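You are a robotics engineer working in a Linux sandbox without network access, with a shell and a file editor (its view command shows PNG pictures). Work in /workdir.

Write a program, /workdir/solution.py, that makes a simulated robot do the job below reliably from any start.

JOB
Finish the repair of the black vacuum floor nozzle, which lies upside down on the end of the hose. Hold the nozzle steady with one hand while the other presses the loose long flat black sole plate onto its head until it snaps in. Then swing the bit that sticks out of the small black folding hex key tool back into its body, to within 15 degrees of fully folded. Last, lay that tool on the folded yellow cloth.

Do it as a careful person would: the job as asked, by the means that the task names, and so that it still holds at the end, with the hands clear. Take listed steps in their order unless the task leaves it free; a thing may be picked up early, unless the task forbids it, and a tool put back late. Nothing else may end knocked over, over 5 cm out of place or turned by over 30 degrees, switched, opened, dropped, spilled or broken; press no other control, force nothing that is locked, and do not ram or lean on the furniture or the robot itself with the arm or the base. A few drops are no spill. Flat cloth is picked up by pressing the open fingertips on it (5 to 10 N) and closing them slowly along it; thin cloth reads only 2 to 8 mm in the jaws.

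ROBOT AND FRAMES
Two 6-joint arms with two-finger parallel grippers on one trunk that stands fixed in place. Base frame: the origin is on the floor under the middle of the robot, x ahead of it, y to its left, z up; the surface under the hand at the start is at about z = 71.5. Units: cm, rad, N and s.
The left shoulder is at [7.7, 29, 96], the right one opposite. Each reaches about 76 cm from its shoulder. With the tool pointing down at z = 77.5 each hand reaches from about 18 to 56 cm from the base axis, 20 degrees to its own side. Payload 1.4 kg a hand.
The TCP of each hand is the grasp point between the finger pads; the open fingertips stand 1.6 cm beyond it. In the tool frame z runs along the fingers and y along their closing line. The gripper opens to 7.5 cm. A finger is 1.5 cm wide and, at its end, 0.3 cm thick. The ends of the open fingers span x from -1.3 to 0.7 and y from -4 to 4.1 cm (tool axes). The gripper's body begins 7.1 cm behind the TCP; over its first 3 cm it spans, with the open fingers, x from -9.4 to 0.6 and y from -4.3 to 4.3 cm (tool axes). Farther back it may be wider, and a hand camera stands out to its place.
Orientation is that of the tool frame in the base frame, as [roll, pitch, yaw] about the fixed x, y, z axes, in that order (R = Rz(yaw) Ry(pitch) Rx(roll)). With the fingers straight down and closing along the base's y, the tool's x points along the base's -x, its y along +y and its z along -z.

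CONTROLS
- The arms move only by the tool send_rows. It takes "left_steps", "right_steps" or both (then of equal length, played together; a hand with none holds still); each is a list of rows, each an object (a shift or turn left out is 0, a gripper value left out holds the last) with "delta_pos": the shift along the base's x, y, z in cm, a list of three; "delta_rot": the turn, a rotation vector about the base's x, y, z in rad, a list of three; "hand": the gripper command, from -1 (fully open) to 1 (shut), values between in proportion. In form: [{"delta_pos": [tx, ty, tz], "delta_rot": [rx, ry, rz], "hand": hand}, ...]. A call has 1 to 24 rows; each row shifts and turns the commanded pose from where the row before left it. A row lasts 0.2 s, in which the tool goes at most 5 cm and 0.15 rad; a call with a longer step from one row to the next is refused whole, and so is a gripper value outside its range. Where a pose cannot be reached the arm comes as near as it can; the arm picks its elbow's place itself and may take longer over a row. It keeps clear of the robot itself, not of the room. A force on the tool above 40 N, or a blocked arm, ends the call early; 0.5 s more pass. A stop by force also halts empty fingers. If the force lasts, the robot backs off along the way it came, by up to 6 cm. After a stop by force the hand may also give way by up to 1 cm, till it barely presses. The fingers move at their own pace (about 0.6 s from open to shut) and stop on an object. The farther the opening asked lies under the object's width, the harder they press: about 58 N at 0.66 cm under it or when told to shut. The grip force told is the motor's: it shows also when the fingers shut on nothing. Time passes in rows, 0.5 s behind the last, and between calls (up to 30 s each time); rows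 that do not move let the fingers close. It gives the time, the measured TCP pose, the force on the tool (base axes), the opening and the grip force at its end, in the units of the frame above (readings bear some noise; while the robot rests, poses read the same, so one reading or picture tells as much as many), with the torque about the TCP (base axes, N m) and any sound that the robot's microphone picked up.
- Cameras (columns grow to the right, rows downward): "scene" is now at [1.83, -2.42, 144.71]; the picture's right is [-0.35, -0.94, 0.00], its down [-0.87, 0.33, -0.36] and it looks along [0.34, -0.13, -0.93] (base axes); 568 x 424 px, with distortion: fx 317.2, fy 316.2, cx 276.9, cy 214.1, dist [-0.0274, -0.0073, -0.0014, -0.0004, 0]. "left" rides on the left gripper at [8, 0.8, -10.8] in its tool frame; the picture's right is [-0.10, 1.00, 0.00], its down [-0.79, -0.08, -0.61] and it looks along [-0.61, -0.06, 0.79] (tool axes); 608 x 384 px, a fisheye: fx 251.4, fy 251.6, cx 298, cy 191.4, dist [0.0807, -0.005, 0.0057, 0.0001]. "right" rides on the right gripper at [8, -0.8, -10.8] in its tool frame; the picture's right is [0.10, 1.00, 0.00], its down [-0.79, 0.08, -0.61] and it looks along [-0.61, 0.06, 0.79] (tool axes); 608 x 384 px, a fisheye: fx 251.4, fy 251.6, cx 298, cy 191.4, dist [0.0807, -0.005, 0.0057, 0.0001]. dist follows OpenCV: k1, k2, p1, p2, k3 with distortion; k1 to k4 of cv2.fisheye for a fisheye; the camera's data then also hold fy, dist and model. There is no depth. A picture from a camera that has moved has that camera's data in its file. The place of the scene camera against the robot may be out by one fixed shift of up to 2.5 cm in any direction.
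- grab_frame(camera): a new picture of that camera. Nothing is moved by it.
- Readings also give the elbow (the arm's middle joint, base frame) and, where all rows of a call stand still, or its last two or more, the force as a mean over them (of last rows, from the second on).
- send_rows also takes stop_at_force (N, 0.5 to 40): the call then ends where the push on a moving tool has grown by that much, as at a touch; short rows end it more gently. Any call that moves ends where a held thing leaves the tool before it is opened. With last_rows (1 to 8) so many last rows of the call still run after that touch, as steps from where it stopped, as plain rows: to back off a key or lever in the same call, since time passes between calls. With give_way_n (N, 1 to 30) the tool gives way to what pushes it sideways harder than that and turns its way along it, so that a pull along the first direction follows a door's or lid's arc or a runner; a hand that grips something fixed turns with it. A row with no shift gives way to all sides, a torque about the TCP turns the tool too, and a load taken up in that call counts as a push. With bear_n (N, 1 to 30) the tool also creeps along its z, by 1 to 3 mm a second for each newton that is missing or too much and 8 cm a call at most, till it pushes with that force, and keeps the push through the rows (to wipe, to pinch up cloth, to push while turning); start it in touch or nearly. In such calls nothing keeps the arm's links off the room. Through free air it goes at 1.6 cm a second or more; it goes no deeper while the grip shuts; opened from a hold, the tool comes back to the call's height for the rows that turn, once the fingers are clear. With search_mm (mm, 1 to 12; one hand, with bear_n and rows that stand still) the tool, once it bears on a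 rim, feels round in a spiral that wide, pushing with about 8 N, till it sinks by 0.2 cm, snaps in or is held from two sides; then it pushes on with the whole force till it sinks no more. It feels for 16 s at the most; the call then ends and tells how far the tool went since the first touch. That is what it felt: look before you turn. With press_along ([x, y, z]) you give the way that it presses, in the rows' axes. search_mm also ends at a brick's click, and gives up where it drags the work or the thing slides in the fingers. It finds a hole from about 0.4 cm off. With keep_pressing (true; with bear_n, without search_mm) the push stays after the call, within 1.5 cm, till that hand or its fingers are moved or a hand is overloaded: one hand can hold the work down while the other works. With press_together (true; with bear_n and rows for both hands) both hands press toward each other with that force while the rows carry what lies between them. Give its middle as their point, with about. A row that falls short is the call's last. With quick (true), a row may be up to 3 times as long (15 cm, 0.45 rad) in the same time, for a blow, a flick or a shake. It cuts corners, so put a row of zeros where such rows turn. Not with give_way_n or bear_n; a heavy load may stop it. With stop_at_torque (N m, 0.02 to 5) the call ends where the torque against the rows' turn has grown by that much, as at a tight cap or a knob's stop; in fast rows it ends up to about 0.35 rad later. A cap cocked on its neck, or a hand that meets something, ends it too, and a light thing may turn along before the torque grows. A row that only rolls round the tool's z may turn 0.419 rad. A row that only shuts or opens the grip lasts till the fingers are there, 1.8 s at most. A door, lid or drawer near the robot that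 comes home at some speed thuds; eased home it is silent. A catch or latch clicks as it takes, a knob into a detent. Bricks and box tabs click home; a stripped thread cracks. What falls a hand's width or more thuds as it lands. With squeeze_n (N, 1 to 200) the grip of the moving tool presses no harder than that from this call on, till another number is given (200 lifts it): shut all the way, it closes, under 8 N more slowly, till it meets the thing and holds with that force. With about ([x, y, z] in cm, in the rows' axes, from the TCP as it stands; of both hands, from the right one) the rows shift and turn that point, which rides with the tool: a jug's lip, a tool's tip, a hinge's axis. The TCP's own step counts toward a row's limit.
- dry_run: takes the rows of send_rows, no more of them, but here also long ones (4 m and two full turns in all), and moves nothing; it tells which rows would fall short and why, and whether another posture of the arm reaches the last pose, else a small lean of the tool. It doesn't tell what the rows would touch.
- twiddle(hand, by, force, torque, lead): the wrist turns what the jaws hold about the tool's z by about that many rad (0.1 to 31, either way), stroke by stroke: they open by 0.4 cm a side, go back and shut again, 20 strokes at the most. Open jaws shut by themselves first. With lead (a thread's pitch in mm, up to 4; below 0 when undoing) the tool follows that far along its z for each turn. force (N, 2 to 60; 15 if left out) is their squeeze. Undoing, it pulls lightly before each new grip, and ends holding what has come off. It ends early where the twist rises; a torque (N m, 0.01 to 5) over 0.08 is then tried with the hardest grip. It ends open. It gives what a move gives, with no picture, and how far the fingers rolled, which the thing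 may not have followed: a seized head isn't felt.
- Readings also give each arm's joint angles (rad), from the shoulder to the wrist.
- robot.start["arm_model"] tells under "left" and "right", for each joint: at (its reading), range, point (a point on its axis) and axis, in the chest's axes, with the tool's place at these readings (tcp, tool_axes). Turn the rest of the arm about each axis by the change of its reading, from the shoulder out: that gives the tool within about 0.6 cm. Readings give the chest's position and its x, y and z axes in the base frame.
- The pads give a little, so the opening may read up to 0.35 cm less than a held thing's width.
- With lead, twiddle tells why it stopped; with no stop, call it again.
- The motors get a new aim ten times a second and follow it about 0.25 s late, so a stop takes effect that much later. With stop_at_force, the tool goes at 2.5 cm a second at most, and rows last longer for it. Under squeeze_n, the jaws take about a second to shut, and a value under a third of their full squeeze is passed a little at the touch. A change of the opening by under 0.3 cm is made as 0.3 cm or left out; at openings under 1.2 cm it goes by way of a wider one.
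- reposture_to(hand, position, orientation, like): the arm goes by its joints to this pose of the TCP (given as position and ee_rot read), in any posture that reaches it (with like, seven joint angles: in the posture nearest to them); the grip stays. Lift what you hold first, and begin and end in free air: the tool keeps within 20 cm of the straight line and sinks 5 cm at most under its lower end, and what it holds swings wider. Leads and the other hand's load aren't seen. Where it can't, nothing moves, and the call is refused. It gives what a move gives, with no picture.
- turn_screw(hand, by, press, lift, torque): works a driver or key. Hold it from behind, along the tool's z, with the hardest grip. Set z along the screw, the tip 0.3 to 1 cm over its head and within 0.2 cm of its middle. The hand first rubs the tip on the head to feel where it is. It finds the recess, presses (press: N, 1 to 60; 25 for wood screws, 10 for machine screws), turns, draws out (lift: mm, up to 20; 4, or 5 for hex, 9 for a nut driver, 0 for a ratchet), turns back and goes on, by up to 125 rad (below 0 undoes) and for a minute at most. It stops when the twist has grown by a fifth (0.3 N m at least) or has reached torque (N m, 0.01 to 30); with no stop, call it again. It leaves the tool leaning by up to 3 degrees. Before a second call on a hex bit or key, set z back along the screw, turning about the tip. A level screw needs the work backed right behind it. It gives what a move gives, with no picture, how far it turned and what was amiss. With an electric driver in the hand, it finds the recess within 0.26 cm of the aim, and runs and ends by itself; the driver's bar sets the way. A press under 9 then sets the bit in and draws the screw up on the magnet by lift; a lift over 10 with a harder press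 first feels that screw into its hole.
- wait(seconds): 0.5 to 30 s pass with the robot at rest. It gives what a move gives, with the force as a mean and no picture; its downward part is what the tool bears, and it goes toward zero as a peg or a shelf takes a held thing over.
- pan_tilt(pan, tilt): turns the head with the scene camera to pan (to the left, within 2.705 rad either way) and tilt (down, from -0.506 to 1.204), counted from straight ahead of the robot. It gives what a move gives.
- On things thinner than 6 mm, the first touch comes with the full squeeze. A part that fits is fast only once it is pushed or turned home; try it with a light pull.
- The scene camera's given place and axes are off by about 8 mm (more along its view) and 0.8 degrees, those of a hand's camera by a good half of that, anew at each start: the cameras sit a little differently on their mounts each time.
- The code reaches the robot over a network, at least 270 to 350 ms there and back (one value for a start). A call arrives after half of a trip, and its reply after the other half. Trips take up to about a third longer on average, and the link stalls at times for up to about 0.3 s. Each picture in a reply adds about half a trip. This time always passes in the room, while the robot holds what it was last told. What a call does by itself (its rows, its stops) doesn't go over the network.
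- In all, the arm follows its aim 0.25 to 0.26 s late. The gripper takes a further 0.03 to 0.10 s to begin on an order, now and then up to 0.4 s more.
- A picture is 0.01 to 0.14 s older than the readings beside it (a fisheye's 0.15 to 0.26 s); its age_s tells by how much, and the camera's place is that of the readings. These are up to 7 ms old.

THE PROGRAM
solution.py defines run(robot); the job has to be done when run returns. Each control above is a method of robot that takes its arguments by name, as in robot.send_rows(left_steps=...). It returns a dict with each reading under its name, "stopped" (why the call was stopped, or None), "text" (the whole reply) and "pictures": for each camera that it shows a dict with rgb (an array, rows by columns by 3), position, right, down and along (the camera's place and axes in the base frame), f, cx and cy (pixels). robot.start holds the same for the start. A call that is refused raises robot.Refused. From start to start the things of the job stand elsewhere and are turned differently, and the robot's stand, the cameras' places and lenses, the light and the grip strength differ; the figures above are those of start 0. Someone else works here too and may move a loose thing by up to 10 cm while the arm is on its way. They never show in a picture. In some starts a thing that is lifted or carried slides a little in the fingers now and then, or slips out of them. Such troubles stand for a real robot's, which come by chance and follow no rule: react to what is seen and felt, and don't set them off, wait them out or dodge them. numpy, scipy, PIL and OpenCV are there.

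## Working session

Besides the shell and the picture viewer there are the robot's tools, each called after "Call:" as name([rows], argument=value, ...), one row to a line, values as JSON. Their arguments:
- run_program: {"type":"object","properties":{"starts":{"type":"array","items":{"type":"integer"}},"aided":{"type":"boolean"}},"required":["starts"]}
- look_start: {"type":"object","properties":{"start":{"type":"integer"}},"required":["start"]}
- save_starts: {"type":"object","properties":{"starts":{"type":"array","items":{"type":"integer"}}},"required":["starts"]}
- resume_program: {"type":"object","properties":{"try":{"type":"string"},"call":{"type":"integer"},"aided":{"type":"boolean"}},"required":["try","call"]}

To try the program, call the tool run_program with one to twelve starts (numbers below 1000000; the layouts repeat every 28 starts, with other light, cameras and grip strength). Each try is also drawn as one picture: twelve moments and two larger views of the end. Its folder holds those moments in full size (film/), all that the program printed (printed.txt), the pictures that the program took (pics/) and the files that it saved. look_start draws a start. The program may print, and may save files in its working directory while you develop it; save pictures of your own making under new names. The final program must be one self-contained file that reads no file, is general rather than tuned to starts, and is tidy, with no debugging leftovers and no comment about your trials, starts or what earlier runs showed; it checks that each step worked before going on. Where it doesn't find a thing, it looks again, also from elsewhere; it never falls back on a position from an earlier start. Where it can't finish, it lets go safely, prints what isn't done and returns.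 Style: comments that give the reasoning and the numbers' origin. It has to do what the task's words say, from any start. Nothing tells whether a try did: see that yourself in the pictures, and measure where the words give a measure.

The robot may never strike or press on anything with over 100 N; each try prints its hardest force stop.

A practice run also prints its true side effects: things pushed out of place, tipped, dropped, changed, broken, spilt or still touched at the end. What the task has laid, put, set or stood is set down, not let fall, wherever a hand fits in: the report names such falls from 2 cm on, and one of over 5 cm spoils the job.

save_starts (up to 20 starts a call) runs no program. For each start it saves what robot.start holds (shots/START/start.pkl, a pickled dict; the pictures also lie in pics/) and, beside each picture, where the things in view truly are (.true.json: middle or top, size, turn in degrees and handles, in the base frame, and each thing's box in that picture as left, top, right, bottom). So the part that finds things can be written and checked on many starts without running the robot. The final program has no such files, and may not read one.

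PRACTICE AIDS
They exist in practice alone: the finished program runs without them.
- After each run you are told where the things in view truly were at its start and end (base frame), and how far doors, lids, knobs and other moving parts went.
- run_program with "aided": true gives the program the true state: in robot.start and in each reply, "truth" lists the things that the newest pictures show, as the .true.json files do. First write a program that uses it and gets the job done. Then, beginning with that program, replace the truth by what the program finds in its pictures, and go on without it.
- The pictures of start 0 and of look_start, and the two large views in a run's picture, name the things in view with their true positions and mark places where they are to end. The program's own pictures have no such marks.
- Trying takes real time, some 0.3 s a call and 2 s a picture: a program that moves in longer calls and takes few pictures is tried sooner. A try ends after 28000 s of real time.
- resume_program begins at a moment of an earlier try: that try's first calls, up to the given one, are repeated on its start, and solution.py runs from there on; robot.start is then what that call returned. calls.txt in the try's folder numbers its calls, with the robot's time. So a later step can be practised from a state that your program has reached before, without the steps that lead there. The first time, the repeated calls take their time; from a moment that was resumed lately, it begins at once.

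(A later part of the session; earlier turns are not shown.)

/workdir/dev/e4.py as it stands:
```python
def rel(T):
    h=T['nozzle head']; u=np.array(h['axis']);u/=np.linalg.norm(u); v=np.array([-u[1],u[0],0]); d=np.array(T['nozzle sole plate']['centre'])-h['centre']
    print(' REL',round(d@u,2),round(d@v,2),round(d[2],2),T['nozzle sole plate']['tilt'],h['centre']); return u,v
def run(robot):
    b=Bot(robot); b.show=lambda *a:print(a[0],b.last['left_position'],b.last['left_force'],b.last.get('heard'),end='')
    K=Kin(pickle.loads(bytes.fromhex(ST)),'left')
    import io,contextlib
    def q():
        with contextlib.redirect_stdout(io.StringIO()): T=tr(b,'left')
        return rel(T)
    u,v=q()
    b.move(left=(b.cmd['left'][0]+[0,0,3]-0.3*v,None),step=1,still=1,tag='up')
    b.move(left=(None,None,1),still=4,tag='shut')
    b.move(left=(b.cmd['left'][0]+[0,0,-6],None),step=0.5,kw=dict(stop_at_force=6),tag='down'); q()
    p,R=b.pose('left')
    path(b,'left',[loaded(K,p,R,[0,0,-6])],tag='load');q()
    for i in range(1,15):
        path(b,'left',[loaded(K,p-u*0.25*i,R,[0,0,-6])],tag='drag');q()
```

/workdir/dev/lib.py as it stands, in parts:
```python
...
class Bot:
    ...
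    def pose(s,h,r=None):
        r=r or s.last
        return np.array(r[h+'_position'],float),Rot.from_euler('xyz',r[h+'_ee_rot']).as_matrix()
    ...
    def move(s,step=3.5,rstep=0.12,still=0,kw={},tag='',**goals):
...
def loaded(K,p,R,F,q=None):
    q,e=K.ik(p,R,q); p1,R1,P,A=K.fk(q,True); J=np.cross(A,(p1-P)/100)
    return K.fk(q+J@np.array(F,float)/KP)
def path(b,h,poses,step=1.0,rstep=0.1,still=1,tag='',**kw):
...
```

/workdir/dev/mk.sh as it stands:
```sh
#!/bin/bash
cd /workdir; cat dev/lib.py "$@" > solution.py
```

Call:
resume_program(try="010_start0", call=24, aided=true)

```text
start 0: the program ran to its end; ended at 70 s after 35 calls; force stops 0; side effects: floor nozzle is still touched; sole plate is still touched; picture: runs/013_start0/film.png
truly, at the start (base frame, cm): vacuum floor nozzle middle [35.5, -1.5, 73.5], turned 150.0 degrees; nozzle head middle [38.4, 7.6, 72.8], turned to 0.0 degrees (shut -14.0, open 14.0); fold-out cross-head bit middle [53.7, -2.4, 72.5], turned to 178.0 degrees (shut 0.0, open 180.0); folding hex key tool middle [55.8, -7.2, 72.6], turned 26.0 degrees; folded cleaning cloth middle [50.0, -24.0, 72.5], turned -90.0 degrees; vacuum hose handle middle [33.4, -19.9, 73.4], turned 150.0 degrees; near nozzle wheel middle [32.9, 2.7, 74.4], turned to 0.0 degrees (shut 0.0, open 360.0); nozzle sole plate middle [39.0, 20.1, 72.0], turned -90.0 degrees; far nozzle wheel middle [41.7, 1.0, 74.4], turned to 0.0 degrees (shut 0.0, open 360.0); hand vacuum switch middle [58.9, 25.0, 86.4], turned to -11.0 degrees (shut -11.0, open 11.0); hand vacuum dust cup middle [50.4, 25.8, 76.8], turned -95.0 degrees; dust cup release button middle [58.8, 22.4, 82.6], slid to -0.0 (shut 0.0, open 0.3); fan speed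 knob middle [53.0, 39.4, 97.5], turned to 0.0 degrees (shut 0.0, open 100.0); clear-handled screwdriver middle [46.8, 31.1, 72.0], turned -99.0 degrees; steel parts dish middle [65.0, -32.5, 72.3], turned -86.0 degrees; fan front grille middle [54.5, 45.2, 87.0], turned -91.0 degrees
truly, at the end (base frame, cm): vacuum floor nozzle middle [35.5, -1.5, 73.5], turned 150.0 degrees; nozzle head middle [38.4, 7.6, 72.8], turned to -0.0 degrees (shut -14.0, open 14.0); fold-out cross-head bit middle [53.7, -2.4, 72.5], turned to 178.0 degrees (shut 0.0, open 180.0); folding hex key tool middle [55.8, -7.2, 72.6], turned 26.0 degrees; folded cleaning cloth middle [50.0, -24.0, 72.5], turned -90.0 degrees; nozzle sole plate middle [38.0, 7.7, 74.4], turned -90.0 degrees; near nozzle wheel middle [32.9, 2.7, 74.4], turned to 0.0 degrees (shut 0.0, open 360.0); far nozzle wheel middle [41.7, 1.0, 74.4], turned to 0.0 degrees (shut 0.0, open 360.0); plastic chip middle [26.7, -15.1, 71.6], turned -120.0 degrees; vacuum hose handle middle [33.4, -19.9, 73.4], turned 150.0 degrees; three millimetre hex key middle [55.7, -4.9, 72.6], turned to 0.0 degrees (shut 0.0, open 180.0); hand vacuum dust cup middle [50.4, 25.8, 76.8], turned -95.0 degrees; clear-handled screwdriver middle [46.8, 31.1, 72.0], turned -99.0 degrees; dust cup release button middle [58.8, 22.4, 82.6], slid to -0.0 (shut 0.0, open 0.3); hand vacuum switch middle [58.9, 25.0, 86.4], turned to -11.0 degrees (shut -11.0, open 11.0); grit crumb middle [64.9, -13.2, 71.7], turned -162.0 degrees
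truly, parts that move: nozzle head turns from -14 (shut) to 14 (open) degrees: 0 at the start, 0 to 0 on the way, -0 at the end; fold-out cross-head bit turns from 0 (shut) to 180 (open) degrees: 178 at the start, 178 to 178 on the way, 178 at the end; near nozzle wheel turns from 0 (shut) to 360 (open) degrees: 0 at the start, 0 to 0 on the way, 0 at the end; far nozzle wheel turns from 0 (shut) to 360 (open) degrees: 0 at the start, 0 to 0 on the way, 0 at the end; hand vacuum switch turns from -11 (shut) to 11 (open) degrees: -11 at the start, -11 to -11 on the way, -11 at the end; dust cup release button slides from 0 (shut) to 3 (open) mm: -0 at the start, -0 to -0 on the way, -0 at the end; fan speed knob turns from 0 (shut) to 100 (open) degrees: 0 at the start, 0 to 0 on the way, 0 at the end; three millimetre hex key turns from 0 (shut) to 180 (open) degrees: 0 at the start, 0 to 0 on the way, 0 at the end
 REL 0.82 -0.04 1.6 0 [38.4, 7.5, 72.8]
up [38.82, 6.33, 79.16] [1.0, 0.4, -1.7] Noneshut [38.85, 6.32, 79.19] [0.4, -0.8, -3.0] Nonedown [39.37, 5.89, 77.2] [0.3, -0.1, -0.2] None REL 0.82 -0.04 1.6 0 [38.4, 7.5, 72.8]
load [39.3, 5.93, 77.03] [0.1, -0.5, 4.7] None REL 0.82 -0.04 1.6 0 [38.4, 7.5, 72.8]
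drag [39.25, 5.84, 77.08] [2.2, -1.2, 4.9] None REL 0.82 -0.04 1.6 0 [38.4, 7.5, 72.8]
drag [39.21, 5.83, 77.09] [3.6, -3.4, 3.9] None REL 0.82 -0.04 1.6 0 [38.4, 7.5, 72.8]
drag [39.12, 5.81, 77.08] [4.1, -2.3, 4.5] None REL 0.82 -0.04 1.6 0 [38.4, 7.5, 72.8]
drag [39.07, 5.8, 77.09] [2.9, -2.2, 5.0] None REL 0.82 -0.04 1.6 0 [38.4, 7.5, 72.8]
drag [39.01, 5.83, 77.09] [4.1, -2.4, 2.6] None REL 0.71 0.04 1.6 0 [38.4, 7.5, 72.8]
drag [38.75, 5.91, 77.11] [3.4, -1.1, 2.3] None REL 0.61 0.02 1.6 0 [38.4, 7.5, 72.8]
drag [38.52, 5.98, 77.11] [4.8, -0.8, 3.0] None REL 0.39 0.08 1.6 0 [38.4, 7.5, 72.8]
drag [38.39, 6.04, 77.11] [4.9, -1.6, 3.1] None REL 0.41 -0.02 1.6 0 [38.4, 7.6, 72.8]
drag [38.13, 6.14, 77.09] [4.6, -1.3, 0.2] None REL 0.29 0.06 1.6 0 [38.4, 7.6, 72.8]
drag [37.82, 6.24, 77.11] [3.4, -1.2, 3.5] None REL 0.1 0.02 1.6 0 [38.4, 7.6, 72.8]
drag [37.46, 6.34, 77.1] [3.7, -1.3, 2.7] None REL -0.12 0.08 1.6 0 [38.4, 7.6, 72.8]
drag [37.19, 6.39, 77.1] [3.0, -1.5, 3.5] None REL -0.31 0.04 1.6 0 [38.4, 7.6, 72.8]
drag [36.97, 6.46, 77.08] [2.8, -1.8, 2.8] None REL -0.41 0.02 1.6 0 [38.4, 7.6, 72.8]
drag [36.89, 6.42, 77.11] [4.1, -2.4, 1.3] None REL -0.41 0.02 1.6 0 [38.4, 7.6, 72.8]
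```

```bash
cd /workdir; awk '{printf "%s:%s:%s ",$1,$2,substr($4,1,1)}' runs/013_start0/calls.txt | cut -c250-; python3 - <<'E'
s=open('/workdir/dev/e4.py').read()
i=s.index("    b.move(left=(b.cmd['left'][0]+[0,0,3]")
s=s[:i]+'''    p,R=b.pose('left')
    b.cmd['left']=loaded(K,p,R,[-4.5,1.3,-3])
    for i in range(3):
        for f in (15,23,30):
            r=path(b,'left',[loaded(K,p,R,[0,0,-f])],tag='load%d'%f,still=3);q()
            if r.get('heard'): return
        path(b,'left',[loaded(K,p,R,[0,0,-6])],tag='ease');q()
        path(b,'left',[loaded(K,p-u*1.5,R,[0,0,-6])],step=0.3,tag='drag');q()
        p=b.pose('left')[0]
'''
open('/workdir/dev/e4.py','w').write(s)
E
dev/mk.sh dev/st0.py dev/e4.py
```

```text
:39.6:s 28:42.2:s 29:42.5:g 30:44.3:s 31:44.7:g 32:46.1:s 33:46.4:g 34:47.9:s 35:48.2:g 36:49.6:s 37:50.0:g 38:51.4:s 39:51.7:g 40:53.2:s 41:53.5:g 42:54.9:s 43:55.3:g 44:56.7:s 45:57.0:g 46:58.5:s 47:58.8:g 48:60.3:s 49:60.6:g 50:62.1:s 51:62.4:g 52:63.8:s 53:64.2:g 54:65.6:s 55:66.0:g 56:67.4:s 57:67.7:g 58:69.1:s 59:69.5:g 
```

Call:
resume_program(try="013_start0", call=44, aided=true)

```text
start 0: the program ran to its end; ended at 101 s after 31 calls; force stops 0; side effects: floor nozzle is still touched; sole plate is still touched; picture: runs/014_start0/film.png
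truly, at the start (base frame, cm): vacuum floor nozzle middle [35.5, -1.5, 73.5], turned 150.0 degrees; nozzle head middle [38.4, 7.6, 72.8], turned to 0.0 degrees (shut -14.0, open 14.0); fold-out cross-head bit middle [53.7, -2.4, 72.5], turned to 178.0 degrees (shut 0.0, open 180.0); folding hex key tool middle [55.8, -7.2, 72.6], turned 26.0 degrees; folded cleaning cloth middle [50.0, -24.0, 72.5], turned -90.0 degrees; vacuum hose handle middle [33.4, -19.9, 73.4], turned 150.0 degrees; near nozzle wheel middle [32.9, 2.7, 74.4], turned to 0.0 degrees (shut 0.0, open 360.0); nozzle sole plate middle [39.0, 20.1, 72.0], turned -90.0 degrees; far nozzle wheel middle [41.7, 1.0, 74.4], turned to 0.0 degrees (shut 0.0, open 360.0); hand vacuum switch middle [58.9, 25.0, 86.4], turned to -11.0 degrees (shut -11.0, open 11.0); hand vacuum dust cup middle [50.4, 25.8, 76.8], turned -95.0 degrees; dust cup release button middle [58.8, 22.4, 82.6], slid to -0.0 (shut 0.0, open 0.3); fan speed knob middle [53.0, 39.4, 97.5], turned to 0.0 degrees (shut 0.0, open 100.0); clear-handled screwdriver middle [46.8, 31.1, 72.0], turned -99.0 degrees; steel parts dish middle [65.0, -32.5, 72.3], turned -86.0 degrees; fan front grille middle [54.5, 45.2, 87.0], turned -91.0 degrees
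truly, at the end (base frame, cm): vacuum floor nozzle middle [35.5, -1.5, 73.5], turned 150.0 degrees; nozzle head middle [38.4, 7.6, 72.8], turned to -0.0 degrees (shut -14.0, open 14.0); fold-out cross-head bit middle [53.7, -2.4, 72.5], turned to 178.0 degrees (shut 0.0, open 180.0); folding hex key tool middle [55.8, -7.2, 72.6], turned 26.0 degrees; folded cleaning cloth middle [50.0, -24.0, 72.5], turned -90.0 degrees; nozzle sole plate middle [38.8, 7.5, 74.4], turned -90.0 degrees; far nozzle wheel middle [41.7, 1.0, 74.4], turned to 0.0 degrees (shut 0.0, open 360.0); near nozzle wheel middle [32.9, 2.7, 74.4], turned to 0.0 degrees (shut 0.0, open 360.0); plastic chip middle [26.7, -15.1, 71.6], turned -120.0 degrees; vacuum hose handle middle [33.5, -19.9, 73.4], turned 150.0 degrees; three millimetre hex key middle [55.7, -4.9, 72.6], turned to 0.0 degrees (shut 0.0, open 180.0); hand vacuum dust cup middle [50.4, 25.8, 76.8], turned -95.0 degrees; clear-handled screwdriver middle [46.8, 31.1, 72.0], turned -99.0 degrees; dust cup release button middle [58.8, 22.4, 82.6], slid to -0.0 (shut 0.0, open 0.3); hand vacuum switch middle [58.9, 25.0, 86.4], turned to -11.0 degrees (shut -11.0, open 11.0); grit crumb middle [64.9, -13.2, 71.7], turned -162.0 degrees
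truly, parts that move: nozzle head turns from -14 (shut) to 14 (open) degrees: 0 at the start, 0 to 0 on the way, -0 at the end; fold-out cross-head bit turns from 0 (shut) to 180 (open) degrees: 178 at the start, 178 to 178 on the way, 178 at the end; near nozzle wheel turns from 0 (shut) to 360 (open) degrees: 0 at the start, 0 to 0 on the way, 0 at the end; far nozzle wheel turns from 0 (shut) to 360 (open) degrees: 0 at the start, 0 to 0 on the way, 0 at the end; hand vacuum switch turns from -11 (shut) to 11 (open) degrees: -11 at the start, -11 to -11 on the way, -11 at the end; dust cup release button slides from 0 (shut) to 3 (open) mm: -0 at the start, -0 to -0 on the way, -0 at the end; fan speed knob turns from 0 (shut) to 100 (open) degrees: 0 at the start, 0 to 0 on the way, 0 at the end; three millimetre hex key turns from 0 (shut) to 180 (open) degrees: 0 at the start, 0 to 0 on the way, 0 at the end
 REL 0.39 0.08 1.6 0 [38.4, 7.5, 72.8]
load15 [38.52, 6.12, 76.93] [1.3, -0.7, 12.5] None REL 0.39 0.08 1.6 0 [38.4, 7.5, 72.8]
load23 [38.3, 6.22, 76.74] [1.3, -2.4, 17.4] None REL 0.39 0.08 1.6 0 [38.4, 7.5, 72.8]
load30 [37.97, 6.29, 76.49] [0.5, -0.3, 21.9] None REL 0.39 0.08 1.6 0 [38.4, 7.5, 72.8]
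ease [38.73, 6.18, 77.1] [-1.6, 0.5, 5.8] None REL 0.39 0.08 1.6 0 [38.4, 7.5, 72.8]
drag [38.46, 6.0, 77.18] [3.5, -0.3, 2.8] None REL 0.39 0.08 1.6 0 [38.4, 7.5, 72.8]
load15 [38.51, 6.17, 76.94] [-1.5, 0.4, 9.2] None REL 0.39 0.08 1.6 0 [38.4, 7.5, 72.8]
load23 [38.29, 6.22, 76.73] [-0.4, -2.1, 18.1] None REL 0.41 -0.02 1.6 0 [38.4, 7.6, 72.8]
load30 [37.95, 6.32, 76.48] [1.1, -2.0, 22.3] None REL 0.41 -0.02 1.6 0 [38.4, 7.6, 72.8]
ease [38.72, 6.19, 77.08] [-3.7, 1.4, 5.8] None REL 0.41 -0.02 1.6 0 [38.4, 7.6, 72.8]
drag [38.48, 6.03, 77.18] [3.8, -1.9, 2.2] None REL 0.41 -0.02 1.6 0 [38.4, 7.6, 72.8]
load15 [38.52, 6.18, 76.93] [-3.8, 0.5, 11.3] None REL 0.41 -0.02 1.6 0 [38.4, 7.6, 72.8]
load23 [38.29, 6.24, 76.76] [0.2, -2.4, 17.4] None REL 0.41 -0.02 1.6 0 [38.4, 7.6, 72.8]
load30 [37.94, 6.33, 76.48] [1.0, -1.9, 22.3] None REL 0.41 -0.02 1.6 0 [38.4, 7.6, 72.8]
ease [38.66, 6.14, 77.11] [-4.6, 3.4, 4.9] None REL 0.41 -0.02 1.6 0 [38.4, 7.6, 72.8]
drag [38.49, 6.0, 77.18] [4.3, -2.5, 1.1] None REL 0.41 -0.02 1.6 0 [38.4, 7.6, 72.8]
```

```bash
cd /workdir; python3 - <<'E'
s=open('/workdir/dev/e4.py').read()
s=s.replace("(15,23,30)","(32,37,42)").replace("p-u*1.5,R,[0,0,-6]","p-u*2.3,R,[0,0,-6]").replace("        p=b.pose('left')[0]\n","        p=b.pose('left')[0]+0.3*u\n")
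open('/workdir/dev/e4.py','w').write(s)
E
dev/mk.sh dev/st0.py dev/e4.py
```

```text
(no output)
```

Call:
resume_program(try="013_start0", call=44, aided=true)

```text
start 0: the program ran to its end; ended at 85 s after 31 calls; force stops 0; side effects: floor nozzle is still touched; sole plate is still touched; picture: runs/015_start0/film.png
truly, at the start (base frame, cm): vacuum floor nozzle middle [35.5, -1.5, 73.5], turned 150.0 degrees; nozzle head middle [38.4, 7.6, 72.8], turned to 0.0 degrees (shut -14.0, open 14.0); fold-out cross-head bit middle [53.7, -2.4, 72.5], turned to 178.0 degrees (shut 0.0, open 180.0); folding hex key tool middle [55.8, -7.2, 72.6], turned 26.0 degrees; folded cleaning cloth middle [50.0, -24.0, 72.5], turned -90.0 degrees; vacuum hose handle middle [33.4, -19.9, 73.4], turned 150.0 degrees; near nozzle wheel middle [32.9, 2.7, 74.4], turned to 0.0 degrees (shut 0.0, open 360.0); nozzle sole plate middle [39.0, 20.1, 72.0], turned -90.0 degrees; far nozzle wheel middle [41.7, 1.0, 74.4], turned to 0.0 degrees (shut 0.0, open 360.0); hand vacuum switch middle [58.9, 25.0, 86.4], turned to -11.0 degrees (shut -11.0, open 11.0); hand vacuum dust cup middle [50.4, 25.8, 76.8], turned -95.0 degrees; dust cup release button middle [58.8, 22.4, 82.6], slid to -0.0 (shut 0.0, open 0.3); fan speed knob middle [53.0, 39.4, 97.5], turned to 0.0 degrees (shut 0.0, open 100.0); clear-handled screwdriver middle [46.8, 31.1, 72.0], turned -99.0 degrees; steel parts dish middle [65.0, -32.5, 72.3], turned -86.0 degrees; fan front grille middle [54.5, 45.2, 87.0], turned -91.0 degrees
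truly, at the end (base frame, cm): vacuum floor nozzle middle [35.5, -1.5, 73.5], turned 150.0 degrees; nozzle head middle [38.4, 7.6, 72.8], turned to 0.0 degrees (shut -14.0, open 14.0); fold-out cross-head bit middle [53.7, -2.4, 72.5], turned to 178.0 degrees (shut 0.0, open 180.0); folding hex key tool middle [55.8, -7.2, 72.6], turned 26.0 degrees; folded cleaning cloth middle [50.0, -24.0, 72.5], turned -90.0 degrees; nozzle sole plate middle [38.8, 7.5, 74.4], turned -90.0 degrees; far nozzle wheel middle [41.7, 1.0, 74.4], turned to 0.0 degrees (shut 0.0, open 360.0); near nozzle wheel middle [32.9, 2.7, 74.4], turned to 0.0 degrees (shut 0.0, open 360.0); plastic chip middle [26.7, -15.1, 71.6], turned -120.0 degrees; vacuum hose handle middle [33.4, -19.9, 73.4], turned 150.0 degrees; hand vacuum dust cup middle [50.4, 25.8, 76.8], turned -95.0 degrees; clear-handled screwdriver middle [46.8, 31.1, 72.0], turned -99.0 degrees; dust cup release button middle [58.8, 22.4, 82.6], slid to -0.0 (shut 0.0, open 0.3); hand vacuum switch middle [58.9, 25.0, 86.4], turned to -11.0 degrees (shut -11.0, open 11.0); grit crumb middle [64.9, -13.2, 71.7], turned -162.0 degrees; grit crumb middle [64.6, -15.6, 71.8], turned 61.0 degrees
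truly, parts that move: nozzle head turns from -14 (shut) to 14 (open) degrees: 0 at the start, 0 to 0.1 on the way, 0 at the end; fold-out cross-head bit turns from 0 (shut) to 180 (open) degrees: 178 at the start, 178 to 178 on the way, 178 at the end; near nozzle wheel turns from 0 (shut) to 360 (open) degrees: 0 at the start, 0 to 0 on the way, 0 at the end; far nozzle wheel turns from 0 (shut) to 360 (open) degrees: 0 at the start, 0 to 0 on the way, 0 at the end; hand vacuum switch turns from -11 (shut) to 11 (open) degrees: -11 at the start, -11 to -11 on the way, -11 at the end; dust cup release button slides from 0 (shut) to 3 (open) mm: -0 at the start, -0 to -0 on the way, -0 at the end; fan speed knob turns from 0 (shut) to 100 (open) degrees: 0 at the start, 0 to 0 on the way, 0 at the end; three millimetre hex key turns from 0 (shut) to 180 (open) degrees: 0 at the start, 0 to 0 on the way, 0 at the end
 REL 0.39 0.08 1.6 0 [38.4, 7.5, 72.8]
load32 [37.94, 6.36, 76.43] [1.8, -1.9, 24.6] None REL 0.39 0.08 1.6 0 [38.4, 7.5, 72.8]
load37 [37.7, 6.42, 76.01] [1.3, -3.5, 25.0] None REL 0.41 -0.02 1.6 0 [38.4, 7.6, 72.8]
load42 [37.62, 6.41, 75.95] [0.8, -1.6, 27.1] None REL 0.41 -0.02 1.6 0 [38.4, 7.6, 72.8]
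ease [37.63, 6.41, 75.95] [1.0, -1.1, 26.9] None REL 0.41 -0.02 1.6 0 [38.4, 7.6, 72.8]
drag [37.63, 6.41, 75.95] [1.1, -2.2, 28.3] None REL 0.41 -0.02 1.6 0 [38.4, 7.6, 72.8]
load32 [37.63, 6.41, 75.95] [0.3, -2.2, 28.6] None REL 0.41 -0.02 1.6 0 [38.4, 7.6, 72.8]
load37 [37.63, 6.41, 75.95] [1.0, -2.1, 27.9] None REL 0.41 -0.02 1.6 0 [38.4, 7.6, 72.8]
load42 [37.63, 6.41, 75.95] [-0.3, -1.7, 28.0] None REL 0.41 -0.02 1.6 0 [38.4, 7.6, 72.8]
ease [37.63, 6.41, 75.95] [0.3, -1.1, 26.8] None REL 0.41 -0.02 1.6 0 [38.4, 7.6, 72.8]
drag [37.63, 6.41, 75.95] [0.7, -1.9, 27.9] None REL 0.41 -0.02 1.6 0 [38.4, 7.6, 72.8]
load32 [37.63, 6.41, 75.95] [-0.2, -1.6, 27.3] None REL 0.41 -0.02 1.6 0 [38.4, 7.6, 72.8]
load37 [37.63, 6.41, 75.95] [0.1, -1.7, 27.7] None REL 0.41 -0.02 1.6 0 [38.4, 7.6, 72.8]
load42 [37.63, 6.41, 75.95] [1.1, -1.9, 28.0] None REL 0.41 -0.02 1.6 0 [38.4, 7.6, 72.8]
ease [37.63, 6.41, 75.95] [0.9, -1.6, 28.2] None REL 0.41 -0.02 1.6 0 [38.4, 7.6, 72.8]
drag [37.63, 6.41, 75.95] [1.4, -2.7, 28.4] None REL 0.41 -0.02 1.6 0 [38.4, 7.6, 72.8]
```

```bash
cd /workdir; python3 - <<'E'
s=open('/workdir/dev/e4.py').read()
i=s.index("    for i in range(3):")
s=s[:i].replace("b.last.get('heard'),end=''","b.last.get('heard'),[l[40:] for l in b.last['text'].split('\\n') if 'reach' in l],end=''")+'''    for f in (32,37):
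        print(loaded(K,p,R,[0,0,-f])[0])
        r=path(b,'left',[loaded(K,p,R,[0,0,-f])],tag='load%d'%f,still=3);q()
    b.move(left=(None,None),still=8,kw=dict(bear_n=30,press_along=[0,0,-1]),tag='bear'); q()
'''
open('/workdir/dev/e4.py','w').write(s)
E
dev/mk.sh dev/st0.py dev/e4.py
```

```text
(no output)
```

Call:
resume_program(try="013_start0", call=50, aided=true)

```text
start 0: the program ran to its end; ended at 73 s after 7 calls; force stops 0; side effects: floor nozzle is still touched; sole plate is still touched; picture: runs/016_start0/film.png
truly, at the start (base frame, cm): vacuum floor nozzle middle [35.5, -1.5, 73.5], turned 150.0 degrees; nozzle head middle [38.4, 7.6, 72.8], turned to 0.0 degrees (shut -14.0, open 14.0); fold-out cross-head bit middle [53.7, -2.4, 72.5], turned to 178.0 degrees (shut 0.0, open 180.0); folding hex key tool middle [55.8, -7.2, 72.6], turned 26.0 degrees; folded cleaning cloth middle [50.0, -24.0, 72.5], turned -90.0 degrees; vacuum hose handle middle [33.4, -19.9, 73.4], turned 150.0 degrees; near nozzle wheel middle [32.9, 2.7, 74.4], turned to 0.0 degrees (shut 0.0, open 360.0); nozzle sole plate middle [39.0, 20.1, 72.0], turned -90.0 degrees; far nozzle wheel middle [41.7, 1.0, 74.4], turned to 0.0 degrees (shut 0.0, open 360.0); hand vacuum switch middle [58.9, 25.0, 86.4], turned to -11.0 degrees (shut -11.0, open 11.0); hand vacuum dust cup middle [50.4, 25.8, 76.8], turned -95.0 degrees; dust cup release button middle [58.8, 22.4, 82.6], slid to -0.0 (shut 0.0, open 0.3); fan speed knob middle [53.0, 39.4, 97.5], turned to 0.0 degrees (shut 0.0, open 100.0); clear-handled screwdriver middle [46.8, 31.1, 72.0], turned -99.0 degrees; steel parts dish middle [65.0, -32.5, 72.3], turned -86.0 degrees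; fan front grille middle [54.5, 45.2, 87.0], turned -91.0 degrees
truly, at the end (base frame, cm): vacuum floor nozzle middle [35.5, -1.5, 73.5], turned 150.0 degrees; nozzle head middle [38.4, 7.6, 72.8], turned to 0.1 degrees (shut -14.0, open 14.0); fold-out cross-head bit middle [53.7, -2.4, 72.5], turned to 178.0 degrees (shut 0.0, open 180.0); folding hex key tool middle [55.8, -7.2, 72.6], turned 26.0 degrees; folded cleaning cloth middle [50.0, -24.0, 72.5], turned -90.0 degrees; nozzle sole plate middle [38.5, 7.6, 74.4], turned -90.0 degrees; near nozzle wheel middle [32.9, 2.7, 74.4], turned to 0.0 degrees (shut 0.0, open 360.0); far nozzle wheel middle [41.7, 1.0, 74.4], turned to 0.0 degrees (shut 0.0, open 360.0); plastic chip middle [26.7, -15.1, 71.6], turned -120.0 degrees; vacuum hose handle middle [33.4, -19.9, 73.4], turned 150.0 degrees; three millimetre hex key middle [55.7, -4.9, 72.6], turned to 0.0 degrees (shut 0.0, open 180.0); hand vacuum dust cup middle [50.4, 25.8, 76.8], turned -95.0 degrees; clear-handled screwdriver middle [46.8, 31.1, 72.0], turned -99.0 degrees; dust cup release button middle [58.8, 22.4, 82.6], slid to -0.0 (shut 0.0, open 0.3); hand vacuum switch middle [58.9, 25.0, 86.4], turned to -11.0 degrees (shut -11.0, open 11.0); grit crumb middle [64.9, -13.2, 71.7], turned -162.0 degrees
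truly, parts that move: nozzle head turns from -14 (shut) to 14 (open) degrees: 0 at the start, 0 to 0.1 on the way, 0.1 at the end; fold-out cross-head bit turns from 0 (shut) to 180 (open) degrees: 178 at the start, 178 to 178 on the way, 178 at the end; near nozzle wheel turns from 0 (shut) to 360 (open) degrees: 0 at the start, 0 to 0 on the way, 0 at the end; far nozzle wheel turns from 0 (shut) to 360 (open) degrees: 0 at the start, 0 to 0 on the way, 0 at the end; hand vacuum switch turns from -11 (shut) to 11 (open) degrees: -11 at the start, -11 to -11 on the way, -11 at the end; dust cup release button slides from 0 (shut) to 3 (open) mm: -0 at the start, -0 to -0 on the way, -0 at the end; fan speed knob turns from 0 (shut) to 100 (open) degrees: 0 at the start, 0 to 0 on the way, 0 at the end; three millimetre hex key turns from 0 (shut) to 180 (open) degrees: 0 at the start, 0 to 0 on the way, 0 at the end
 REL 0.1 0.02 1.6 0 [38.4, 7.6, 72.8]
[27.62 13.53 70.57]
load32 [37.15, 6.63, 76.46] [1.8, -1.5, 24.3] snap [] REL 0.1 0.02 1.6 0 [38.4, 7.6, 72.8]
[25.95 14.72 70.06]
load37 [36.91, 6.68, 76.04] [2.6, -3.2, 25.3] None [] REL 0.1 0.02 1.6 0 [38.4, 7.6, 72.8]
bear [36.9, 6.68, 75.97] [-1.5, 0.1, 31.5] None [] REL 0.1 0.02 1.6 0 [38.4, 7.6, 72.8]
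```

```bash
cd /workdir; ls; ls dev runs; cat dev/lib.py; cat dev/mk.sh; cat dev/mont.py
```

```text
dev
pics
runs
shots
solution.py
start0
tab.py
view
dev:
e1.py
e2.py
e3.py
e4.py
e5.py
ident.py
lib.py
mk.sh
mont.py
reach.py
st0.py

runs:
003_start0
004_start0
005_start0
006_start0
007_start0
008_start0
009_start0
010_start0
011_start0
012_start0
013_start0
014_start0
015_start0
016_start0
import numpy as np, cv2, pickle, json, time
from scipy.spatial.transform import Rotation as Rot
from scipy.optimize import least_squares
np.set_printoptions(precision=2, suppress=True, linewidth=200)
def rv(v): return Rot.from_rotvec(v).as_matrix()
def logr(R): return Rot.from_matrix(R).as_rotvec()
def Rz(a): return rv([0,0,a])
def Ry(a): return rv([0,a,0])
def Rx(a): return rv([a,0,0])
DOWN=np.diag([-1.,1,-1])
D=np.radians
def down(yaw=0,tilt=0,roll=0):
    # tilt>0: fingers point outward (along heading)
    return Rz(D(yaw))@Ry(-D(tilt))@Rx(D(roll))@DOWN
class Kin:
    def __init__(s,start,side):
        m=start['arm_model'][side]; k=[0,1,3,4,5,6]
        s.q0=np.array(m['at'])[k]; s.rng=np.array(m['range'])[k]
        c=np.array(start['chest position'])
        s.pt=np.array(m['point'])[k]+c; s.ax=np.array(m['axis'])[k]; s.ax/=np.linalg.norm(s.ax,axis=1)[:,None]
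        s.tcp=np.array(m['tcp'])+c; s.R0=Rot.from_matrix(np.array(m['tool_axes']).T).as_matrix()
    def fk(s,q,full=False):
        R=np.eye(3); t=np.zeros(3); P=[];A=[]
        for i in range(6):
            P.append(R@s.pt[i]+t); A.append(R@s.ax[i])
            Ri=rv(s.ax[i]*(q[i]-s.q0[i])); t=t+R@(s.pt[i]-Ri@s.pt[i]); R=R@Ri
        if full: return R@s.tcp+t,R@s.R0,np.array(P),np.array(A)
        return R@s.tcp+t,R@s.R0
    def ik(s,p,R,q=None,n=60):
        q=(s.q0 if q is None else q).copy()
        for _ in range(n):
            p1,R1,P,A=s.fk(q,True)
            e=np.r_[p-p1,20*logr(R@R1.T)]
            if np.linalg.norm(e)<0.01: break
            J=np.vstack([np.cross(A,p1-P).T,20*A.T])
            dq=J.T@np.linalg.solve(J@J.T+1.0*np.eye(6),e)
            dq*=min(1,0.4/np.abs(dq).max())
            q=np.clip(q+dq,s.rng[:,0],s.rng[:,1])
        return q,np.linalg.norm(e)
class Bot:
    def __init__(s,robot):
        s.r=robot; s.last=robot.start if 'left_position' in robot.start else robot.wait(seconds=0.5)
        s.cmd={h:s.pose(h) for h in ('left','right')}
        s.n=0; s.log=[]
    def pose(s,h,r=None):
        r=r or s.last
        return np.array(r[h+'_position'],float),Rot.from_euler('xyz',r[h+'_ee_rot']).as_matrix()
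    def show(s,tag='',hands=('left','right')):
        r=s.last
        o=f"[{tag}] t={r['t']} stop={(r['stopped'] or '')[:70]}"
        for h in hands:
            p,R=s.pose(h); c,Rc=s.cmd[h]
            o+=f"\n   {h[0]} p={p} e={p-c} er={np.degrees(logr(R@Rc.T))} F={np.array(r[h+'_force'])} w={r[h+'_width']} g={r[h+'_grasp_force']}"
        for l in r['text'].split('\n'):
            k=l.split(':')[0]
            if not l.startswith('stopped') and not any(k.endswith(x) for x in ('t','position','ee_rot','force','torque','width','angles','elbow','axes','z of')): o+='\n   !! '+l
        if 'sound' in r['text']: o+='\n   SOUND'
        print(o)
    def rows(s,h,p,R,n,grip=None):
        c,Rc=s.cmd[h]; dp=(np.array(p)-c)/n; dr=logr(R@Rc.T)/n
        rows=[{'delta_pos':dp.tolist(),'delta_rot':dr.tolist()} for _ in range(n)]
        if grip is not None: rows[0]['hand']=float(grip)
        return rows
    def move(s,step=3.5,rstep=0.12,still=0,kw={},tag='',**goals):
        n=1
        G={}
        for h,g in goals.items():
            p=s.cmd[h][0] if g[0] is None else np.array(g[0],float); R=s.cmd[h][1] if g[1] is None else g[1]
            G[h]=(p,R,g[2] if len(g)>2 else None)
            n=max(n,int(np.ceil(np.linalg.norm(p-s.cmd[h][0])/step)),int(np.ceil(np.linalg.norm(logr(R@s.cmd[h][1].T))/rstep)))
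        rows={h:s.rows(h,g[0],g[1],n,g[2])+[{'delta_pos':[0,0,0]}]*still for h,g in G.items()}
        for i in range(0,n+still,24):
            s.last=s.r.send_rows(**{h+'_steps':v[i:i+24] for h,v in rows.items()},**kw)
            if s.last['stopped']: break
        for h,g in G.items():
            s.cmd[h]=s.pose(h) if s.last['stopped'] else (g[0],g[1])
        s.show(tag,list(G))
        return s.last
    def grab(s,cam,tag=''):
        r=s.r.grab_frame(camera=cam)
        s.log.append((tag,cam,{**s.last,**r}))
        return r
    def save(s):
        pickle.dump(s.log,open('log.pkl','wb'))
def truth(r,name):
    t=r.get('truth')
    if isinstance(t,dict): t=t.get('things')
    for x in t or []:
        if x['name']==name: return x
def cam_axes(c): return np.array([c['right'],c['down'],c['along']],float).T
def project(c,P,pos=None,R=None):
    R=cam_axes(c) if R is None else R; pos=np.array(c['position']) if pos is None else pos
    X=(np.asarray(P,float)-pos)@R; k=c['dist']
    if c['model']=='fisheye':
        r=np.hypot(X[...,0],X[...,1])+1e-9; th=np.arctan2(r,X[...,2]); t2=th*th
        s=th*(1+t2*(k[0]+t2*(k[1]+t2*(k[2]+t2*k[3]))))/r
        x,y=X[...,0]*s,X[...,1]*s
    else:
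        z=np.maximum(X[...,2],1e-3); a,b=X[...,0]/z,X[...,1]/z; r2=np.minimum(a*a+b*b,3)
        g=1+r2*(k[0]+r2*(k[1]+r2*k[4]))
        x=a*g+2*k[2]*a*b+k[3]*(r2+2*a*a); y=b*g+k[2]*(r2+2*b*b)+2*k[3]*a*b
    return np.stack([c['f']*x+c['cx'],c['fy']*y+c['cy']],-1)
def rays(c,uv,R=None):
    R=cam_axes(c) if R is None else R
    uv=np.asarray(uv,float); x=(uv[...,0]-c['cx'])/c['f']; y=(uv[...,1]-c['cy'])/c['fy']; k=c['dist']
    if c['model']=='fisheye':
        d=np.hypot(x,y)+1e-9; th=d.copy()
        for _ in range(12):
            t2=th*th; th=d/(1+t2*(k[0]+t2*(k[1]+t2*(k[2]+t2*k[3]))))
        X=np.stack([x/d*np.sin(th),y/d*np.sin(th),np.cos(th)],-1)
    else:
        a,b=x.copy(),y.copy()
        for _ in range(8):
            r2=a*a+b*b; g=1+r2*(k[0]+r2*(k[1]+r2*k[4]))
            a,b=(x-2*k[2]*a*b-k[3]*(r2+2*a*a))/g,(y-k[2]*(r2+2*b*b)-2*k[3]*a*b)/g
        X=np.stack([a,b,np.ones_like(a)],-1); X/=np.linalg.norm(X,axis=-1,keepdims=True)
    return X@R.T
def ortho(c,rgb,ctr,yaw,hw,hh,res,pos=None,R=None):
    u=np.arange(-hw,hw,res); v=np.arange(hh,-hh,-res); U,V=np.meshgrid(u,v)
    P=np.stack([U,V,0*U],-1)@Rz(D(yaw)).T+np.array(ctr)
    uv=project(c,P,pos,R).astype('float32')
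    return cv2.remap(rgb,uv[...,0],uv[...,1],cv2.INTER_CUBIC)
def loadpic(path):
    c=json.load(open(path+'.json')); c['rgb']=cv2.imread(path+'.png')[...,::-1].copy(); return c
def savepic(path,rgb,g=1): cv2.imwrite(path,(255*(np.asarray(rgb)[...,::-1]/255.)**g).astype('uint8'))

def tr(b,cam,tag='',names=('nozzle sole plate','nozzle head')):
    r=b.grab(cam,tag)
    o={}
    for n in names:
        x=truth(r,n)
        if x: o[n]=x; print('    T',n[-10:],*[v for k,v in x.items() if k not in('name','box','moves','shut_open','size')])
    return o
KP=np.array([80,80,80,10,10,10.])
def loaded(K,p,R,F,q=None):
    q,e=K.ik(p,R,q); p1,R1,P,A=K.fk(q,True); J=np.cross(A,(p1-P)/100)
    return K.fk(q+J@np.array(F,float)/KP)
def path(b,h,poses,step=1.0,rstep=0.1,still=1,tag='',**kw):
    rows=[]
    for p,R in poses:
        c,Rc=b.cmd[h]; n=max(1,int(np.ceil(np.linalg.norm(p-c)/step)),int(np.ceil(np.linalg.norm(logr(R@Rc.T))/rstep)))
        rows+=b.rows(h,p,R,n); b.cmd[h]=(np.array(p),R)
    rows+=[{'delta_pos':[0,0,0]}]*still
    for i in range(0,len(rows),24):
        b.last=b.r.send_rows(**{h+'_steps':rows[i:i+24]},**kw)
        if b.last['stopped'] or 'out of reach' in b.last['text']: b.cmd[h]=b.pose(h); break
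    b.show(tag,[h]); return b.last
#!/bin/bash
cd /workdir; cat dev/lib.py "$@" > solution.py
import sys,numpy as np
from PIL import Image,ImageDraw
# usage: mont.py out cols scale gamma files...
out,cols,sc,g=sys.argv[1],int(sys.argv[2]),float(sys.argv[3]),float(sys.argv[4])
ims=[]
for f in sys.argv[5:]:
    crop=None
    if '@' in f: f,c=f.split('@'); crop=tuple(map(int,c.split(',')))
    a=Image.open(f).convert('RGB')
    if crop: a=a.crop(crop)
    a=a.resize((int(a.width*sc),int(a.height*sc)),Image.LANCZOS)
    a=Image.fromarray((255*(np.array(a)/255.)**g).astype('uint8'))
    ImageDraw.Draw(a).text((3,3),'/'.join(f.split('/')[-3::2]),fill=(0,255,0))
    ims.append(a)
w=max(i.width for i in ims);h=max(i.height for i in ims)
M=Image.new('RGB',(w*cols,h*((len(ims)+cols-1)//cols)))
for k,i in enumerate(ims): M.paste(i,((k%cols)*w,(k//cols)*h))
M.save(out)
```

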